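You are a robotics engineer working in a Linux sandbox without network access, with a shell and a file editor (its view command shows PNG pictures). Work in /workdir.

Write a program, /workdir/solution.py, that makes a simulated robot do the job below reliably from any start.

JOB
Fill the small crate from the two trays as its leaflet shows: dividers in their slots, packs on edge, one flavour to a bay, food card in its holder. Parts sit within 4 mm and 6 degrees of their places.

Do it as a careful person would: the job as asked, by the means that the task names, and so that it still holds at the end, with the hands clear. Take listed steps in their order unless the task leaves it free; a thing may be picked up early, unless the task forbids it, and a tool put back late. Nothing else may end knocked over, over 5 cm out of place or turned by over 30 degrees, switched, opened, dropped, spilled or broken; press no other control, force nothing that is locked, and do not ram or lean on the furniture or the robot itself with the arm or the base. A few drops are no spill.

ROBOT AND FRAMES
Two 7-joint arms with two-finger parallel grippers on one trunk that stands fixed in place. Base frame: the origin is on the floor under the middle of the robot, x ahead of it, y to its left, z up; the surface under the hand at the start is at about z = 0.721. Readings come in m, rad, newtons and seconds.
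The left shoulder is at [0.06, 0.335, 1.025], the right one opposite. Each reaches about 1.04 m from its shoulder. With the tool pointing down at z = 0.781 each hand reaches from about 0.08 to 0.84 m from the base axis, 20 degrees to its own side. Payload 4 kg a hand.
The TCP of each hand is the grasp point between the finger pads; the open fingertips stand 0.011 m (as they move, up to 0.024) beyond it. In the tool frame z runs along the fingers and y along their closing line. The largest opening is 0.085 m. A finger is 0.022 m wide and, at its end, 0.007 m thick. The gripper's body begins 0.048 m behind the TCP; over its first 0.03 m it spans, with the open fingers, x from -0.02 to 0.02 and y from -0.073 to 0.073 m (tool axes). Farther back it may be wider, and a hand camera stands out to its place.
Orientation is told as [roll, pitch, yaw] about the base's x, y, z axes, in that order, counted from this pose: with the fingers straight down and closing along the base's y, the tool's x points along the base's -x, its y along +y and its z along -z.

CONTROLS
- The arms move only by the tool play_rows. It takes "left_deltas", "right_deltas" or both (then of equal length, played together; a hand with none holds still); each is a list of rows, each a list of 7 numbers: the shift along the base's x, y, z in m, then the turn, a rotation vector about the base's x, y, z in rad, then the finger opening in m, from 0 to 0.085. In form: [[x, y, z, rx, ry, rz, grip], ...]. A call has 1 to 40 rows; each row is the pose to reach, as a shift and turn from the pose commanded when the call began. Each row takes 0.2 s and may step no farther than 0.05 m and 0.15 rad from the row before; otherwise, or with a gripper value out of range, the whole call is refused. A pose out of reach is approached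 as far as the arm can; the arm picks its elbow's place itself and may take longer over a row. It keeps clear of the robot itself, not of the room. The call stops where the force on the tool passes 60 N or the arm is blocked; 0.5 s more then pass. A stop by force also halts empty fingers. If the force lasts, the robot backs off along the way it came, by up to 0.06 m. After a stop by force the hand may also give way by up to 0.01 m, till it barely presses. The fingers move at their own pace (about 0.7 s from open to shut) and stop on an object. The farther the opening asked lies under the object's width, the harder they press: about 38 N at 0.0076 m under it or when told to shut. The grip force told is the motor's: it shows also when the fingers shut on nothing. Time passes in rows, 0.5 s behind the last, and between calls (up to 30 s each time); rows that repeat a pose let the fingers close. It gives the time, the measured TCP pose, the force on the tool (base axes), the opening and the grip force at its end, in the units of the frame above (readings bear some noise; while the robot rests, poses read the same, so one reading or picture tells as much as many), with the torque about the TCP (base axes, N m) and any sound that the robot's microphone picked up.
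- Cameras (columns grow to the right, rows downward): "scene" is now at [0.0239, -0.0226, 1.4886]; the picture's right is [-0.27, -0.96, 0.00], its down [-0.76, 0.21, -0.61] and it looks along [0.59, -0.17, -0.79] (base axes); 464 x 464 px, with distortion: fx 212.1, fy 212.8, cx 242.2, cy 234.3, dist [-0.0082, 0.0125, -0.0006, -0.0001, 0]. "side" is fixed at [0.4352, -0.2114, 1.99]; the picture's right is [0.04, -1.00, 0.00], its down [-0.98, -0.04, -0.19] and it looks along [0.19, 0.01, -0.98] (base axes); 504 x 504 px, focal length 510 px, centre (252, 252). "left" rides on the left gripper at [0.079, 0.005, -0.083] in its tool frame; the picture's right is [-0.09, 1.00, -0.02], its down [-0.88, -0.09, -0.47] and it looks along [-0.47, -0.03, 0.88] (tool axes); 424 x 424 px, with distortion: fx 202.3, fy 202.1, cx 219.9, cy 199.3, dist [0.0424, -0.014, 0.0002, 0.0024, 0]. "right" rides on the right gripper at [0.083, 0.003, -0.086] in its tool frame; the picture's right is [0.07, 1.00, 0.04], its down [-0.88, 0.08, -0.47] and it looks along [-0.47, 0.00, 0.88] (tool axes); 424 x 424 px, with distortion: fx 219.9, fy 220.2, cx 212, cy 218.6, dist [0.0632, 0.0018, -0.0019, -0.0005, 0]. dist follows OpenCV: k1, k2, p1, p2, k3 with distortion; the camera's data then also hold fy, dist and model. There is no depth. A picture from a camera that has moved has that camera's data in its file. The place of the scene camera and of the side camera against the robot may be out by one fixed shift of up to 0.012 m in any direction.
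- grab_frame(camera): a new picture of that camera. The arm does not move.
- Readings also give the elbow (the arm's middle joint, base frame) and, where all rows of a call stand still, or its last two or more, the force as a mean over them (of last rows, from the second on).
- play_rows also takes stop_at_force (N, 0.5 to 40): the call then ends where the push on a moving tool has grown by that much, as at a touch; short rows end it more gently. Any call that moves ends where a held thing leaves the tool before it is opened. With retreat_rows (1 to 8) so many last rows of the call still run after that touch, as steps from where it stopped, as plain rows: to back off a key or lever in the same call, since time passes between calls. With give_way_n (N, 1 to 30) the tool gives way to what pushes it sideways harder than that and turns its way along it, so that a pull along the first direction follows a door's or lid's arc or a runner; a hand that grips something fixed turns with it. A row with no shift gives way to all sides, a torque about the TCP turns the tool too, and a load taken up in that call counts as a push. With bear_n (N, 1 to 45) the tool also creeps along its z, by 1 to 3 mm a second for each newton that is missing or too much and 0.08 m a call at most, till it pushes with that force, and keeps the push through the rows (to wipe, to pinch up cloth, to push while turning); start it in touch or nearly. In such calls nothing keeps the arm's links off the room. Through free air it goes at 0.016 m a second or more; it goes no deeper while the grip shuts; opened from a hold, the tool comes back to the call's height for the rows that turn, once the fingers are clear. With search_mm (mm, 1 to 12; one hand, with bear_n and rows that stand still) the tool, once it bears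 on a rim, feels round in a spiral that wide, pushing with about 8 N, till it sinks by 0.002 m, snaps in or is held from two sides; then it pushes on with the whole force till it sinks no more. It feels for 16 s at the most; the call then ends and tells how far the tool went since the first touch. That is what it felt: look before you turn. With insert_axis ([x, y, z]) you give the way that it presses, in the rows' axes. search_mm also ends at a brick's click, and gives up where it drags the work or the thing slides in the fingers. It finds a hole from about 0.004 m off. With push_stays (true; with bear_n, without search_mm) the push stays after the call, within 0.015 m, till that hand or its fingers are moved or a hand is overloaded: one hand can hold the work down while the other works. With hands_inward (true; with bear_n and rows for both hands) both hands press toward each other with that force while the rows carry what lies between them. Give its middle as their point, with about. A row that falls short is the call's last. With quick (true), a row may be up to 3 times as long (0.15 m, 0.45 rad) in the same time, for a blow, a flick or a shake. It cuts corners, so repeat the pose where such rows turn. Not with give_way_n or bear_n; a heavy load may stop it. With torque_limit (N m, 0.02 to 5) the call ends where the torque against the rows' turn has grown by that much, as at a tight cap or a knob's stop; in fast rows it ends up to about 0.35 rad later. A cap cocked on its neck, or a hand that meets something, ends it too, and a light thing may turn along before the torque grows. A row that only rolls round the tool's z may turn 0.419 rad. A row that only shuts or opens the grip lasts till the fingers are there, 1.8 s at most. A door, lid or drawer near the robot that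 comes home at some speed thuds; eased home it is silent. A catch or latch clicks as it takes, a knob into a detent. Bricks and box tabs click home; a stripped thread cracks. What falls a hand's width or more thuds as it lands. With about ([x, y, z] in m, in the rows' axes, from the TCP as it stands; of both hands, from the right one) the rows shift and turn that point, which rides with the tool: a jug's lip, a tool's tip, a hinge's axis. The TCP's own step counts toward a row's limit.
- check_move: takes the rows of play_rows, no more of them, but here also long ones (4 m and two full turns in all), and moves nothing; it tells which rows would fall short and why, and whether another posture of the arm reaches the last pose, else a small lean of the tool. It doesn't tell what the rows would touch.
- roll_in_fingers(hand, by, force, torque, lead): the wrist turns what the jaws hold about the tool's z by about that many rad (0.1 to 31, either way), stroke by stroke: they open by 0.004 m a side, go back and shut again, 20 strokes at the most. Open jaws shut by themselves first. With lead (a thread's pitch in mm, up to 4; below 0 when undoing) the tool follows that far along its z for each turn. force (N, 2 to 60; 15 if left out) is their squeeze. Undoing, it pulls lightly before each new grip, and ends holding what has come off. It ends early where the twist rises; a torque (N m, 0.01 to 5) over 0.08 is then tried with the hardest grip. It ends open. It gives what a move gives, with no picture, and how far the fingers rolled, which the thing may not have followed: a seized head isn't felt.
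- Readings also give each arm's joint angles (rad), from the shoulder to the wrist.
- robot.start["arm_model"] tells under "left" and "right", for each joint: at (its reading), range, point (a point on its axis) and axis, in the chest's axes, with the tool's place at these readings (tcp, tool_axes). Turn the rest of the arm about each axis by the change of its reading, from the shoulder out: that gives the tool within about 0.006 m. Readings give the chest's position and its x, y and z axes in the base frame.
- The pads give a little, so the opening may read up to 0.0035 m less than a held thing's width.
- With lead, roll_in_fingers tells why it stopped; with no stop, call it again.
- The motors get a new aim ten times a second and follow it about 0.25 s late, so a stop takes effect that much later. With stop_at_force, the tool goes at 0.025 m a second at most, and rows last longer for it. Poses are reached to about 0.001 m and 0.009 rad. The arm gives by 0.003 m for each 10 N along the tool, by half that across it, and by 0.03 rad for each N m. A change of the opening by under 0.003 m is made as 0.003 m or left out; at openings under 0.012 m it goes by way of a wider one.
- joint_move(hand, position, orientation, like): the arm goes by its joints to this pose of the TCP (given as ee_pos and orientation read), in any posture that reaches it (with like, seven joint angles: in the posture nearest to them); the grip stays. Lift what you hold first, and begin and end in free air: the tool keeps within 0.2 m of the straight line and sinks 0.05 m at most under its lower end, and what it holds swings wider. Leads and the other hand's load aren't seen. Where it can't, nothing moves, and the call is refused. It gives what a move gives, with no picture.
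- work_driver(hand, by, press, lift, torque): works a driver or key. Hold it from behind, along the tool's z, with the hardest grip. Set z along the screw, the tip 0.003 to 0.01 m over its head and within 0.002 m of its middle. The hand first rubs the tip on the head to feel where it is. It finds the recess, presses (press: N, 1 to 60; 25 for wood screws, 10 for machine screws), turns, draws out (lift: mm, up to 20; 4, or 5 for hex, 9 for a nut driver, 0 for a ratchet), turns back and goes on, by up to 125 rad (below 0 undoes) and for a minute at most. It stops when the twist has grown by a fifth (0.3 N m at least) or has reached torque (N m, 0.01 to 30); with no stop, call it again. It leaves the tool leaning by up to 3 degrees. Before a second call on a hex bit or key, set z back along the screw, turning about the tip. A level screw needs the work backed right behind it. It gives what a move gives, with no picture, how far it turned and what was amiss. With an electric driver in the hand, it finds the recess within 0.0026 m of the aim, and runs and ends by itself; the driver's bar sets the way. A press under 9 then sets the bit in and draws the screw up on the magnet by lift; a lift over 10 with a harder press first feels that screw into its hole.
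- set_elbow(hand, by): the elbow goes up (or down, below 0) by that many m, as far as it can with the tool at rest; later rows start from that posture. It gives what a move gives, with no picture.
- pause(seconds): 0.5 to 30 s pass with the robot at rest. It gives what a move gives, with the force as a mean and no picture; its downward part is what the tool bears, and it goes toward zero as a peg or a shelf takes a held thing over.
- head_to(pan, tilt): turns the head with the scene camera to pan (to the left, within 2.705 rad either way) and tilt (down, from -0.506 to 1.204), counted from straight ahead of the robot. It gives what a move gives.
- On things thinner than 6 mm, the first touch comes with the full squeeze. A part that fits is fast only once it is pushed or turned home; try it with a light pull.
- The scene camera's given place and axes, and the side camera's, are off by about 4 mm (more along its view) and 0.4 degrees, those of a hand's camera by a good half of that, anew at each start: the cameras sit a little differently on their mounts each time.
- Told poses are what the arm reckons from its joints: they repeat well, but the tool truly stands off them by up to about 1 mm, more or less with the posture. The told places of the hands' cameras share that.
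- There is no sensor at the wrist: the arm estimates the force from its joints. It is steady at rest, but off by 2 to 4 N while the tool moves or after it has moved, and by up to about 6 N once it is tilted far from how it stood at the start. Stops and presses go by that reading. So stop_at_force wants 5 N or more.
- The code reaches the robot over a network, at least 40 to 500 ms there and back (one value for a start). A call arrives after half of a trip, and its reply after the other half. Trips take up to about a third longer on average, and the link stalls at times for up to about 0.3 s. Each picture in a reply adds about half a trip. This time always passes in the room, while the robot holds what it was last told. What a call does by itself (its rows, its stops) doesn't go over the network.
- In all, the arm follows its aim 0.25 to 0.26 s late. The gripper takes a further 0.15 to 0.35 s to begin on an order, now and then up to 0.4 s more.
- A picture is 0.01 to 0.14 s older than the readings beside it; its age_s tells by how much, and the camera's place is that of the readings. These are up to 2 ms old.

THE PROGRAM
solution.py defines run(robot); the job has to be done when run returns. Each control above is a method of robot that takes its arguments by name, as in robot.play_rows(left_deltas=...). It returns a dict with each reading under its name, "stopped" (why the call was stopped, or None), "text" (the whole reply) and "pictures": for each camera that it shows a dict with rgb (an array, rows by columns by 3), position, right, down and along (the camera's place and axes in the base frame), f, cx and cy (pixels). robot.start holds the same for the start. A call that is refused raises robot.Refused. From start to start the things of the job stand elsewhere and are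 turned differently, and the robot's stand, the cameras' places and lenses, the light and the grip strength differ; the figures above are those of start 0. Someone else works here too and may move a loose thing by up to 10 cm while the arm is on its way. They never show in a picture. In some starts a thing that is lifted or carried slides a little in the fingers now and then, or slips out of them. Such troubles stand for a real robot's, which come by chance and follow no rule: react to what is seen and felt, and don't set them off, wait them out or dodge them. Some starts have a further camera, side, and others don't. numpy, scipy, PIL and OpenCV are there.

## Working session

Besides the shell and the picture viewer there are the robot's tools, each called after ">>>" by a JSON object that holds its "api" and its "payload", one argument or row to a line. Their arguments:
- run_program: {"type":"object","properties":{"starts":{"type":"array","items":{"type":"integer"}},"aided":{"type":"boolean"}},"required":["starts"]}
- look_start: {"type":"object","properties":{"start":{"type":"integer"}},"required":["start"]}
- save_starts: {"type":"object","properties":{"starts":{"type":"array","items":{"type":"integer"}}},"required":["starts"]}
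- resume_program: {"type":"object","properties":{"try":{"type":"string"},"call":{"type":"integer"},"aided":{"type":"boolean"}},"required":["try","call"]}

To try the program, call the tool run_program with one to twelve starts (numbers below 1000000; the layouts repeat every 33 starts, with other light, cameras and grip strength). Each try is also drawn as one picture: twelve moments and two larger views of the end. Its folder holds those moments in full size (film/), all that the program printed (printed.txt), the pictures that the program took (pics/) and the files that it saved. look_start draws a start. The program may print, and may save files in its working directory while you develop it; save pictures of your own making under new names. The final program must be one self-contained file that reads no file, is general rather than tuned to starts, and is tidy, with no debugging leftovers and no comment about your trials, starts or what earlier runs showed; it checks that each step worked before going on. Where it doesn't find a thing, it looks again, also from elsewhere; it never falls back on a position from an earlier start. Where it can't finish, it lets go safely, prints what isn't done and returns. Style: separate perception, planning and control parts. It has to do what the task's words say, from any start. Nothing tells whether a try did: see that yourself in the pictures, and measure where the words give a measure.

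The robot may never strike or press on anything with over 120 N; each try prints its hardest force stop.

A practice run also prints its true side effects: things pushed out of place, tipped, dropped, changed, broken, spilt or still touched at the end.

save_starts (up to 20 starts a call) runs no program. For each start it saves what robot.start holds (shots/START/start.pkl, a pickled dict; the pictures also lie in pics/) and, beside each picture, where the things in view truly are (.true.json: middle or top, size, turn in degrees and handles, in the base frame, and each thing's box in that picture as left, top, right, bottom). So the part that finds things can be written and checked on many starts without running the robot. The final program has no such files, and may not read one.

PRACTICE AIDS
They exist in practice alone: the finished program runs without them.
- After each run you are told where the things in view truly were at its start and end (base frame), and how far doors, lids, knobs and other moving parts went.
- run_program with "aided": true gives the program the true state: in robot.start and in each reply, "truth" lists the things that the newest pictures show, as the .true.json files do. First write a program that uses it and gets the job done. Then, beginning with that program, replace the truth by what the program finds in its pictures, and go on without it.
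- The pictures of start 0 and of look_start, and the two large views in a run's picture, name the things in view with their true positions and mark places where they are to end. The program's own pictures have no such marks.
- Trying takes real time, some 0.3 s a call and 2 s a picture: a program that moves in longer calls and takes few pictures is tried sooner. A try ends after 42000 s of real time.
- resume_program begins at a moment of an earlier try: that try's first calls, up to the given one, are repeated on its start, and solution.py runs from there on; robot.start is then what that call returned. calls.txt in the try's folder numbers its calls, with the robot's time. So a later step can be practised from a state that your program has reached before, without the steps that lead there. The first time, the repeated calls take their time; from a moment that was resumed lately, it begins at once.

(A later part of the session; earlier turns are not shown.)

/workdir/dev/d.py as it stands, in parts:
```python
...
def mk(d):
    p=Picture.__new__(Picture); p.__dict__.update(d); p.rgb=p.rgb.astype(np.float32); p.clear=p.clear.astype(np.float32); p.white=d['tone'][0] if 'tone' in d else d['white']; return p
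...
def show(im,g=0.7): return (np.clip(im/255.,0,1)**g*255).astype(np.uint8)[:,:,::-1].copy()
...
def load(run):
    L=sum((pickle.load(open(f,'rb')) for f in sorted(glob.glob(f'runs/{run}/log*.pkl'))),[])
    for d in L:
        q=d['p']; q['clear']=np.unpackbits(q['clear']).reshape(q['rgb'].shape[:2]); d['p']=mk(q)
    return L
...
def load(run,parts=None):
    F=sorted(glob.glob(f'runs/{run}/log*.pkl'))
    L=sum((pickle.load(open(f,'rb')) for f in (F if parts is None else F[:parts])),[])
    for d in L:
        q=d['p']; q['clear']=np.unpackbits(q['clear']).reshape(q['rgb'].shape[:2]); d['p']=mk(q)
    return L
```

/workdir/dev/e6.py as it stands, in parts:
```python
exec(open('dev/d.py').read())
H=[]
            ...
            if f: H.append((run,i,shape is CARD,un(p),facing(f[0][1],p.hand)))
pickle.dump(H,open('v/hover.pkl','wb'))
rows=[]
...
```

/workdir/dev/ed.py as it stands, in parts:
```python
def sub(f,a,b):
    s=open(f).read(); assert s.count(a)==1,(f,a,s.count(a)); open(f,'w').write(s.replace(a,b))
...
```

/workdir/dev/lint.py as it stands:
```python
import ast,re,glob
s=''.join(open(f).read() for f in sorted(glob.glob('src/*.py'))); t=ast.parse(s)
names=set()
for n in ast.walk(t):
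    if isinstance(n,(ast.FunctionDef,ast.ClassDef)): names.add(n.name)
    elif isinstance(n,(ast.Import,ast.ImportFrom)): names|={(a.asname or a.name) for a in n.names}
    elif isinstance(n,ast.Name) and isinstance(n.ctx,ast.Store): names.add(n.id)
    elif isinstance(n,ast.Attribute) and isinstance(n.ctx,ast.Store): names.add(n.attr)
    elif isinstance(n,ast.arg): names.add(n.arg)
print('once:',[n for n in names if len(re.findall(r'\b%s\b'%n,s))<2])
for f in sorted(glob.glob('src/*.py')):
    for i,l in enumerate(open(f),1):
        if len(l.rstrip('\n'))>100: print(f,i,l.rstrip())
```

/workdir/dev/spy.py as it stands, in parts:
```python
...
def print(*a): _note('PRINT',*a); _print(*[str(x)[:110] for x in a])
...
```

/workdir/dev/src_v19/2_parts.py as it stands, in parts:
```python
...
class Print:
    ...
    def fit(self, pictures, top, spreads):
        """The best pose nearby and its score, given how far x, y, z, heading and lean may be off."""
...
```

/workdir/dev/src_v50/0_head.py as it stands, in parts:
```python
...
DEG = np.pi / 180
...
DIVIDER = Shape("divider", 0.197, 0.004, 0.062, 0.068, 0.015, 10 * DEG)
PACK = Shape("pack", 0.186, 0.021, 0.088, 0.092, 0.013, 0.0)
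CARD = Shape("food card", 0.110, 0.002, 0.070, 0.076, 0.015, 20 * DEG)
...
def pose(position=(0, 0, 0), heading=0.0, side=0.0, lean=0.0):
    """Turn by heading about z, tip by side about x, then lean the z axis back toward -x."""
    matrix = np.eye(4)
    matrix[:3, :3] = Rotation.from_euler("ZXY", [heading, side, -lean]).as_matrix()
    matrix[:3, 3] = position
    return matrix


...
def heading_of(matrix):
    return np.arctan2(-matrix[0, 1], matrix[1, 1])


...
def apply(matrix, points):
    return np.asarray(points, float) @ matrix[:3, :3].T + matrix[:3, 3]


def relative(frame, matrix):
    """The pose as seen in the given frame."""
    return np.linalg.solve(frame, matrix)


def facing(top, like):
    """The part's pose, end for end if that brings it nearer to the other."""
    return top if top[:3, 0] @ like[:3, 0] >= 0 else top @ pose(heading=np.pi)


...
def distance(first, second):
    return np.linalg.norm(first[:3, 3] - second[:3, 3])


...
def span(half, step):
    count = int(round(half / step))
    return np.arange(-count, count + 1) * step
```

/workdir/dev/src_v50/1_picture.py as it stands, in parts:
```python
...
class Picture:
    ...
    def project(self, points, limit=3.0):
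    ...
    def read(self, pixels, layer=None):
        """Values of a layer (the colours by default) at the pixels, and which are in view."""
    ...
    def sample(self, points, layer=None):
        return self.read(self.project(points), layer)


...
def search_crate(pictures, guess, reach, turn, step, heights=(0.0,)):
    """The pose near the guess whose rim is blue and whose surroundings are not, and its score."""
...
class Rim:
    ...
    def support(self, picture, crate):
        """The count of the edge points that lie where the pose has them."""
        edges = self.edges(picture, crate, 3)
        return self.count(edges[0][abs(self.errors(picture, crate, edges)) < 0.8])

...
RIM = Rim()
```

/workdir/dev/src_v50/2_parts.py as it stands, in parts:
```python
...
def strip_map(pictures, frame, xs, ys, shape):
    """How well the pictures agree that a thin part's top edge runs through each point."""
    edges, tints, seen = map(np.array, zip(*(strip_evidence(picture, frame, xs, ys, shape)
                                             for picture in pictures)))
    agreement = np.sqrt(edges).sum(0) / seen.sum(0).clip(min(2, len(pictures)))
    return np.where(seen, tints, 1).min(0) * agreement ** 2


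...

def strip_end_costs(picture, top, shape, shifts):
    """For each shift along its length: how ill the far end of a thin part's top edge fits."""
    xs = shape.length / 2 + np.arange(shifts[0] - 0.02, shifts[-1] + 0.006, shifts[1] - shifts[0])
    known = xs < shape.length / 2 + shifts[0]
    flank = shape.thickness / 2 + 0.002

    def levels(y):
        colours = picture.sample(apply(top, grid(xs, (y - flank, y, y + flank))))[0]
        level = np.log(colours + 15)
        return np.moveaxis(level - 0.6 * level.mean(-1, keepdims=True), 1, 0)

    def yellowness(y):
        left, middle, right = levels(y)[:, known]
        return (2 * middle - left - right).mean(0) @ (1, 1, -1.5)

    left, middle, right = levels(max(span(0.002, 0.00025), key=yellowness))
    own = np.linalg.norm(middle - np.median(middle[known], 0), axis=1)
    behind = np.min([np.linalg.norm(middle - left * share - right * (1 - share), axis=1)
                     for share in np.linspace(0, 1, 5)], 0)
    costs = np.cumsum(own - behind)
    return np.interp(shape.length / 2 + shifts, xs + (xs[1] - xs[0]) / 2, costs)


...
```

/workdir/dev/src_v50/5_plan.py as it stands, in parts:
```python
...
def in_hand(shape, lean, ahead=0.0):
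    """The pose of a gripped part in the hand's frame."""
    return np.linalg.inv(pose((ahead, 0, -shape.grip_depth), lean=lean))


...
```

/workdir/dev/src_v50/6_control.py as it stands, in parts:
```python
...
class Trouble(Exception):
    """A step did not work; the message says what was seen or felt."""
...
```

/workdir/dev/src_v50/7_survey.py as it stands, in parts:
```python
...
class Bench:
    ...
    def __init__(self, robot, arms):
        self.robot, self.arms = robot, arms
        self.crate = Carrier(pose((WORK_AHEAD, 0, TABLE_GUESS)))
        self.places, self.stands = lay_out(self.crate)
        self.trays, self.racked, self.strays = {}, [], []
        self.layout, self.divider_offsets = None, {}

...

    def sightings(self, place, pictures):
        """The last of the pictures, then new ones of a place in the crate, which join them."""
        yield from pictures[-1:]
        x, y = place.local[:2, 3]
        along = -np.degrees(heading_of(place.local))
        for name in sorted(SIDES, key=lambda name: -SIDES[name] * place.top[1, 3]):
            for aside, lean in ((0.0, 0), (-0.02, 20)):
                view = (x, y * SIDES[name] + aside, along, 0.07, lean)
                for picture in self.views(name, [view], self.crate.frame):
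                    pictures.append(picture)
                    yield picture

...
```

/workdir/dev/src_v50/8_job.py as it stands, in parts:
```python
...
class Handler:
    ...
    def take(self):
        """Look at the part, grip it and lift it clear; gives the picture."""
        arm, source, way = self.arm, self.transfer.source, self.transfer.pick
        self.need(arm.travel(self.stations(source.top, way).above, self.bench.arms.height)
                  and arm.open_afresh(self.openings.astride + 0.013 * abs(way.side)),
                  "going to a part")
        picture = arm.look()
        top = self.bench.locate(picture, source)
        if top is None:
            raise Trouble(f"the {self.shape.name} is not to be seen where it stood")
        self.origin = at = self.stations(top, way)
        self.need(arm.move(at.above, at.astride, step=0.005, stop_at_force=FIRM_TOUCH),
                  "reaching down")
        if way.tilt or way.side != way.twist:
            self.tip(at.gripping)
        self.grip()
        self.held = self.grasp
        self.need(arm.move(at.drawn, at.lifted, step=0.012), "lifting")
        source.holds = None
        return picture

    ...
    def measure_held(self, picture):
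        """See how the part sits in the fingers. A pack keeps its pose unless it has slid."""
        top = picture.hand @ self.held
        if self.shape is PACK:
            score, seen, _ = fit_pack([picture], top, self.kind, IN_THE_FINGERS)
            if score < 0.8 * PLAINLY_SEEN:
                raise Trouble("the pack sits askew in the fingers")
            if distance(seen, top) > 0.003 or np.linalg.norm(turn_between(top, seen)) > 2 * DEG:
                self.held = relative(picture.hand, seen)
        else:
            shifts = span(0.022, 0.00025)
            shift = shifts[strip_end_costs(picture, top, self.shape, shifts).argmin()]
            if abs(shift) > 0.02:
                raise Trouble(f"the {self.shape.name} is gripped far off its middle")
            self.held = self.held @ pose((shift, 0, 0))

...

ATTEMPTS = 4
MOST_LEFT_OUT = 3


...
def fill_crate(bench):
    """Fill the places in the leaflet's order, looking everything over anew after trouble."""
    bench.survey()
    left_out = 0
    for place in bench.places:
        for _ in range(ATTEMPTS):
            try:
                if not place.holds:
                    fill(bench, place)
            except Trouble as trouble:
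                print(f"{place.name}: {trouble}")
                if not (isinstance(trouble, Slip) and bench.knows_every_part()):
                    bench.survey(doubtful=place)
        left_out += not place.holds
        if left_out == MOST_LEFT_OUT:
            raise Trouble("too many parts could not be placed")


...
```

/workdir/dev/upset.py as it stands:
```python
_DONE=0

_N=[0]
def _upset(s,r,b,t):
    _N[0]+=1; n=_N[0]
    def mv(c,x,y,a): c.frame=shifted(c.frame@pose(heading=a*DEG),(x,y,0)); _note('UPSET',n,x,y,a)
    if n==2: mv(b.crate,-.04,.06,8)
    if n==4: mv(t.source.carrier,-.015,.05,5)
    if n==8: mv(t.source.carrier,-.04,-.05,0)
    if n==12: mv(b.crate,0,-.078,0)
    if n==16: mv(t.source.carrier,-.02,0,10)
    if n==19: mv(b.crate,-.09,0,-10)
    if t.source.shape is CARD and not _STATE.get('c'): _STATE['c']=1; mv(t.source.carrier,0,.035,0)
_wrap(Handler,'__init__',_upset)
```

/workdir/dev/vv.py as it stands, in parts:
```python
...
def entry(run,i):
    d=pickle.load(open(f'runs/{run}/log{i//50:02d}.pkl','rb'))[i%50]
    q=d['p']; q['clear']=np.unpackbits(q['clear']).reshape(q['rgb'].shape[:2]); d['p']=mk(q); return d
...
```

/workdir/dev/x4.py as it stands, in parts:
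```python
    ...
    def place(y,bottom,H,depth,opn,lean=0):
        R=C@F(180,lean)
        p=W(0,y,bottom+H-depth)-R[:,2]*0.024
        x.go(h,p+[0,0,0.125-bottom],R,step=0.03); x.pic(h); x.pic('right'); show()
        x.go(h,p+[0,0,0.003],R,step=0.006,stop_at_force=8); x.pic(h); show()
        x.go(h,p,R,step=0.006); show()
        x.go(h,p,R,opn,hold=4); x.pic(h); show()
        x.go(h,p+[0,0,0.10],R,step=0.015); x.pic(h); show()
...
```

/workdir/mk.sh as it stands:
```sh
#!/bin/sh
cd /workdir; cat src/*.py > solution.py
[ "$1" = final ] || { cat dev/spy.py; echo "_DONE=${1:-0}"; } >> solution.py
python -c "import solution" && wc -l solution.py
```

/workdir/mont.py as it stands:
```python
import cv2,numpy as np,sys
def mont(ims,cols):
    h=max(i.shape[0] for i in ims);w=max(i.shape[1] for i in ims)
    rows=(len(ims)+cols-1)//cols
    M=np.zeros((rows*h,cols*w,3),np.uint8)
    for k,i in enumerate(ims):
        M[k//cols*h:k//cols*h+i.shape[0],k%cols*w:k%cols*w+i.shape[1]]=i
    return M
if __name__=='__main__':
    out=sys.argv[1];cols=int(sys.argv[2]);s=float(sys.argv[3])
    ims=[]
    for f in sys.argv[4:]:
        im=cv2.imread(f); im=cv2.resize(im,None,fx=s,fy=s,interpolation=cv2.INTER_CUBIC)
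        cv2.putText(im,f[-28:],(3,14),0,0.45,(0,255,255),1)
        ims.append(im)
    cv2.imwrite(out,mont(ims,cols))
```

View /workdir/v/a.png

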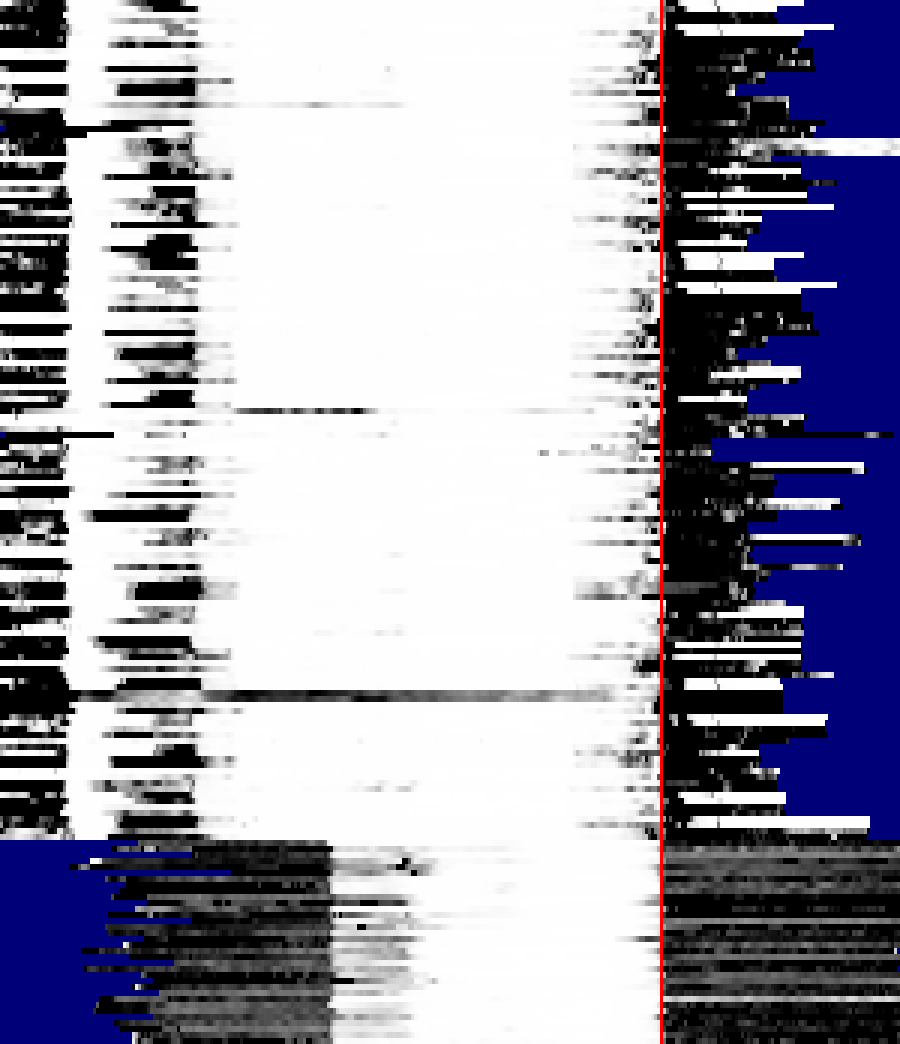

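```bash
cd /workdir && cat > dev/e7.py <<'E'
exec(open('dev/d.py').read())
H=[(r,i,(DIVIDER,CARD)[c],mk(p),t) for r,i,c,p,t in pickle.load(open('v/hover.pkl','rb'))]
def feat(p,top,shape,a,b):
    past=np.arange(-.05,.008,.001)
    m=uniform_filter1d(strip_map([p],top,shape.length/2+past,span(.001,.0005),shape).max(1),3)
    return m[(past>=a)&(past<b)].mean(), m[past>=b].min()
S=(-80,-50,-35,-25,-15,-8,-3,0,3,8,15,25,35,50,80)
print(S)
for a,b in((-.03,-.008),(-.022,-.008),(-.018,-.006)):
  F={s:np.array([feat(p,t@pose((-s/1e3,0,0)),sh,a,b) for r,i,sh,p,t in H]) for s in S}
  for th in(.25,.35,.45):
    print(a,b,th,[int(((F[s][:,0]-F[s][:,1])>th).mean()*100) for s in S])
  print(a,b,'two',[int(((F[s][:,0]>.4)&(F[s][:,1]<.35)).mean()*100) for s in S])
E
python dev/e7.py
```

```text
(-80, -50, -35, -25, -15, -8, -3, 0, 3, 8, 15, 25, 35, 50, 80)
-0.03 -0.008 0.25 [11, 17, 7, 24, 91, 100, 100, 100, 99, 55, 29, 8, 0, 0, 1]
-0.03 -0.008 0.35 [7, 14, 6, 5, 80, 99, 99, 99, 99, 45, 21, 4, 0, 0, 1]
-0.03 -0.008 0.45 [5, 13, 6, 2, 70, 96, 99, 99, 99, 38, 17, 1, 0, 0, 1]
-0.03 -0.008 two [7, 14, 6, 7, 77, 97, 97, 96, 95, 27, 8, 0, 0, 0, 1]
-0.022 -0.008 0.25 [6, 17, 9, 2, 74, 100, 100, 100, 99, 52, 29, 8, 0, 0, 1]
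-0.022 -0.008 0.35 [5, 16, 6, 1, 59, 97, 99, 99, 99, 45, 21, 4, 0, 0, 1]
-0.022 -0.008 0.45 [4, 13, 6, 1, 40, 90, 99, 99, 99, 37, 17, 1, 0, 0, 1]
-0.022 -0.008 two [6, 14, 6, 1, 51, 94, 97, 96, 95, 27, 8, 0, 0, 0, 1]
-0.018 -0.006 0.25 [6, 15, 13, 2, 37, 95, 100, 100, 99, 52, 28, 8, 0, 0, 1]
-0.018 -0.006 0.35 [4, 14, 7, 1, 14, 86, 98, 99, 99, 44, 21, 4, 0, 0, 1]
-0.018 -0.006 0.45 [4, 13, 6, 1, 2, 81, 96, 99, 99, 36, 16, 1, 0, 0, 1]
-0.018 -0.006 two [5, 15, 6, 1, 12, 83, 96, 96, 95, 27, 8, 0, 0, 0, 1]
```

```bash
cd /workdir && cat > /tmp/e.py <<'E'
exec(open('dev/ed.py').read())
sub('src/2_parts.py','''def strip_end_costs(''','''def strip_ends_there(picture, top, shape):
    """Whether a thin part's top edge breaks off about where this pose has its far end."""
    past_end = np.arange(-0.022, 0.008, 0.001)
    edge = strip_map([picture], facing(top, picture.hand), shape.length / 2 + past_end,
                     span(0.001, 0.0005), shape)
    edge, before = uniform_filter1d(edge.max(1), 3), past_end < -0.008
    return edge[before].mean() - edge[~before].min() > 0.25


def strip_end_costs(''')
f='src/7_survey.py'
sub(f,'''        self.trays, self.racked, self.strays = {}, [], []
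''','''        self.trays, self.racked, self.strays, self.doubted = {}, [], [], []
''')
sub(f,'''    def sightings(self, place, pictures):''','''    def seems_shifted(self, picture, top, shape):
        """Whether a thin part seems moved along its length; not if it was found there anew."""
        if (shape is PACK or strip_ends_there(picture, top, shape)
                or any(distance(top, other) < 0.006 for other in self.doubted)):
            return False
        self.doubted.append(top)
        return True

    def sightings(self, place, pictures):''')
f='src/8_job.py'
sub(f,'''        if top is None:
            raise Trouble(f"the {self.shape.name} is not to be seen where it stood")''','''        if top is None or self.bench.seems_shifted(picture, top, self.shape):
            raise Trouble(f"the {self.shape.name} is not to be seen where it stood")''')
sub(f,'''            if abs(shift) > 0.02:
''','''            past_end = apply(top, [(self.shape.length / 2 + shift + 0.002, 0, 0)])
            if abs(shift) > 0.016 or not picture.sample(past_end)[1].all():
''')
E
python /tmp/e.py; python dev/lint.py; cat > /tmp/l.py <<'E'
import sys; sys.argv=['x']
exec(open('dev/vv.py').read())
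ims=[]
for i in (110,188,189):
    d=entry('051_start611',i); p=d['p'].past(in_hand(PACK,d['tag'][1]),PACK); true=entry('051_start611',100)['crate']
    c,s=search_crate([p],d['crate'],(.12,.12),24*DEG,.008); c2,s2=search_crate([p],c,(.012,.012),3*DEG,.003)
    print(i,relative(true,c)[:2,3]*1e3,round(heading_of(relative(true,c))/DEG),round(s,2),round(s2,2),'true',round(search_crate([p],true,(.008,.008),2*DEG,.008)[1],2),RIM.support(p,RIM.fit(p,true,(3,2))))
    im=show(p.rgb*(.5+.5*p.clear[...,None]),.8)
    for cc,col in((c2,(0,0,255)),(true,(0,255,0))):
        for q in p.project(apply(cc,RIM.points[RIM.is_outer])): cv2.circle(im,tuple(int(v) for v in q),1,col,-1)
    ims.append(im)
cv2.imwrite('v/a.png',mont(ims,3))
E
python /tmp/l.py
```

```text
once: ['run']
110 [   1.39 -122.18] 6 0.17 0.17 true 0.11 [59 47]
188 [-0.36  9.38] 1 0.29 0.29 true 0.29 [102  11]
189 [-2.41  1.65] -1 0.29 0.31 true 0.29 [104  19]
```

View /workdir/v/a.png

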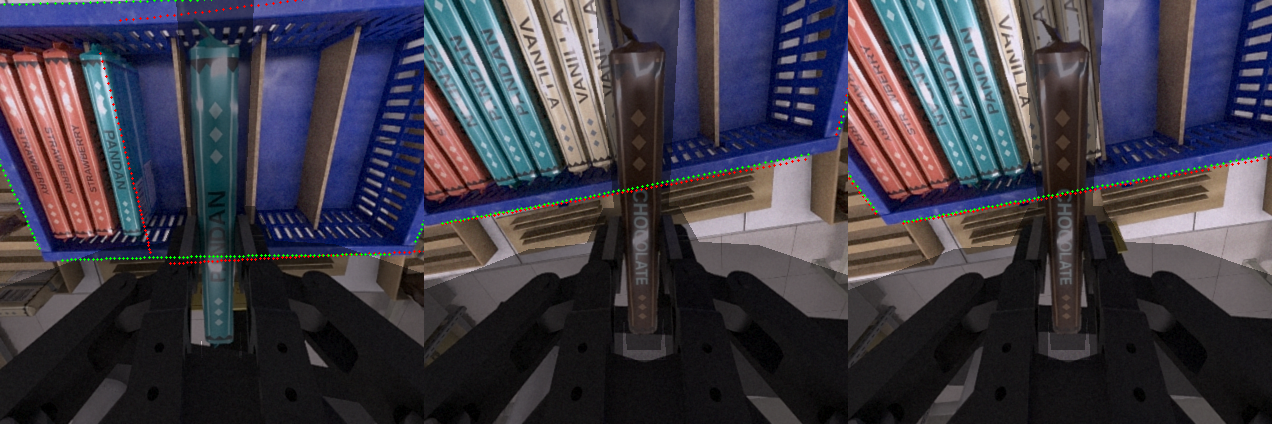

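```bash
cd /workdir && cat > /tmp/e.py <<'E'
exec(open('dev/ed.py').read())
f='src/8_job.py'
sub(f,'''ATTEMPTS = 4
MOST_LEFT_OUT = 3
''','''ATTEMPTS = 6
''')
sub(f,'''    left_out = 0
''','')
sub(f,'''        left_out += not place.holds
        if left_out == MOST_LEFT_OUT:
            raise Trouble("too many parts could not be placed")
''','''        if not place.holds:
            raise Trouble(f"{place.name} could not be placed")
''')
E
python /tmp/e.py; python dev/lint.py; ./mk.sh && cat dev/upset.py >> solution.py && python -c "import solution; print(solution._N)"
```

```text
once: ['run']
1718 solution.py
[0]
```

>>> {"api": "run_program", "payload": {
  "starts": [600,611],
  "aided": true
}}

```text
start 600: the program ran to its end; ended at 1690 s after 694 calls; force stops 0; side effects: none; picture: runs/052_start600/film.png
truly, at the start (base frame, m): small blue crate middle [0.746, 0.112, 0.773], turned -82.0 degrees; card divider middle [0.555, 0.194, 0.76], turned -80.0 degrees; card divider middle [0.592, -0.019, 0.76], turned 100.0 degrees; card divider middle [0.527, 0.189, 0.76], turned -80.0 degrees; card divider middle [0.563, -0.024, 0.76], turned 100.0 degrees; food card middle [0.516, 0.078, 0.764], turned 100.0 degrees; vanilla tray pack middle [0.473, 0.42, 0.771], turned -80.0 degrees; strawberry tray pack middle [0.513, 0.427, 0.771], turned -80.0 degrees; pandan tray pack middle [0.552, 0.434, 0.771], turned -80.0 degrees; chocolate tray pack middle [0.592, 0.44, 0.771], turned -80.0 degrees; strawberry tray pack middle [0.631, 0.447, 0.771], turned -80.0 degrees; orange tray pack middle [0.67, 0.454, 0.771], turned -80.0 degrees; vanilla tray pack middle [0.749, 0.467, 0.771], turned -80.0 degrees; pandan tray pack middle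 [0.71, 0.46, 0.771], turned -80.0 degrees; chocolate tray pack middle [0.572, -0.252, 0.771], turned 98.0 degrees; pandan tray pack middle [0.651, -0.241, 0.771], turned -82.0 degrees
truly, at the end (base frame, m): small blue crate middle [0.746, 0.112, 0.773], turned -82.0 degrees; card divider middle [0.745, 0.151, 0.758], turned -172.0 degrees; card divider middle [0.768, -0.004, 0.758], turned 9.0 degrees; card divider middle [0.734, 0.228, 0.758], turned -172.0 degrees; card divider middle [0.757, 0.074, 0.758], turned -172.0 degrees; food card middle [0.634, 0.094, 0.81], turned -82.0 degrees; vanilla tray pack middle [0.747, 0.136, 0.771], turned -172.0 degrees; strawberry tray pack middle [0.724, 0.29, 0.771], turned -172.0 degrees; pandan tray pack middle [0.736, 0.213, 0.771], turned -172.0 degrees; chocolate tray pack middle [0.759, 0.058, 0.771], turned -171.0 degrees; strawberry tray pack middle [0.727, 0.267, 0.771], turned -172.0 degrees; orange tray pack middle [0.773, -0.043, 0.771], turned -171.0 degrees; vanilla tray pack middle [0.751, 0.113, 0.771], turned -172.0 degrees; pandan tray pack middle [0.74, 0.19, 0.771], turned -171.0 degrees; chocolate tray pack middle [0.761, 0.035, 0.771], turned 8.0 degrees; pandan tray pack middle [0.742, 0.164, 0.771], turned 8.0 degrees
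divider 1: the divider slipped out while lifting
divider 3: the divider is not to be seen where it stood
divider 3: the divider slipped out while lifting
strawberry pack 1: the pack is not to be seen where it stood
vanilla pack 2: the pack is not to be seen where it stood
vanilla pack 2: the pack slipped out while lifting
food card: the food card is not to be seen where it stood
The crate is filled.

start 611: the program ran to its end; ended at 1852 s after 819 calls; force stops 0; side effects: none; picture: runs/052_start611/film.png
truly, at the start (base frame, m): small blue crate middle [0.639, 0.217, 0.768], turned -76.0 degrees; card divider middle [0.46, 0.282, 0.755], turned -76.0 degrees; card divider middle [0.514, 0.073, 0.755], turned 104.0 degrees; card divider middle [0.432, 0.275, 0.755], turned -76.0 degrees; card divider middle [0.472, 0.069, 0.755], turned 103.0 degrees; food card middle [0.431, 0.163, 0.759], turned 104.0 degrees; vanilla tray pack middle [0.36, 0.501, 0.766], turned -76.0 degrees; strawberry tray pack middle [0.398, 0.511, 0.766], turned -76.0 degrees; pandan tray pack middle [0.437, 0.521, 0.766], turned -76.0 degrees; chocolate tray pack middle [0.476, 0.531, 0.766], turned -76.0 degrees; strawberry tray pack middle [0.515, 0.541, 0.766], turned -76.0 degrees; orange tray pack middle [0.553, 0.551, 0.766], turned -76.0 degrees; vanilla tray pack middle [0.718, -0.114, 0.766], turned -67.0 degrees; pandan tray pack middle [0.571, -0.177, 0.766], turned -67.0 degrees; chocolate tray pack middle [0.534, -0.193, 0.766], turned 114.0 degrees; pandan tray pack middle [0.645, -0.146, 0.766], turned -67.0 degrees
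truly, at the end (base frame, m): small blue crate middle [0.64, 0.217, 0.768], turned -75.0 degrees; card divider middle [0.634, 0.256, 0.753], turned -166.0 degrees; card divider middle [0.674, 0.105, 0.753], turned -166.0 degrees; card divider middle [0.614, 0.332, 0.753], turned -166.0 degrees; card divider middle [0.654, 0.18, 0.753], turned -165.0 degrees; food card middle [0.531, 0.188, 0.805], turned -76.0 degrees; vanilla tray pack middle [0.638, 0.243, 0.766], turned -165.0 degrees; strawberry tray pack middle [0.598, 0.394, 0.766], turned -165.0 degrees; pandan tray pack middle [0.618, 0.317, 0.766], turned -166.0 degrees; chocolate tray pack middle [0.657, 0.165, 0.766], turned -166.0 degrees; strawberry tray pack middle [0.602, 0.369, 0.766], turned -166.0 degrees; orange tray pack middle [0.676, 0.089, 0.766], turned -165.0 degrees; vanilla tray pack middle [0.65, 0.195, 0.766], turned 15.0 degrees; pandan tray pack middle [0.624, 0.295, 0.766], turned 14.0 degrees; chocolate tray pack middle [0.664, 0.142, 0.766], turned -165.0 degrees; pandan tray pack middle [0.631, 0.27, 0.766], turned 14.0 degrees
divider 3: the divider slipped out while lifting
divider 3: the divider is not to be seen where it stood
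strawberry pack 2: the pack is not to be seen where it stood
pandan pack 2: the crate's rim is not to be seen
vanilla pack 2: the pack is not to be seen where it stood
chocolate pack 1: the crate's rim is not to be seen
chocolate pack 3: the pack slipped out while lifting
food card: the food card is not to be seen where it stood
The crate is filled.
```

```bash
cd /workdir && ./mk.sh final && cp -r src dev/src_v53 && cp solution.py dev/solution_v53.py && grep -nE "_note|_STATE|pickle|open\(|truth|imwrite|UPSET" solution.py
```

```text
1628 solution.py
```

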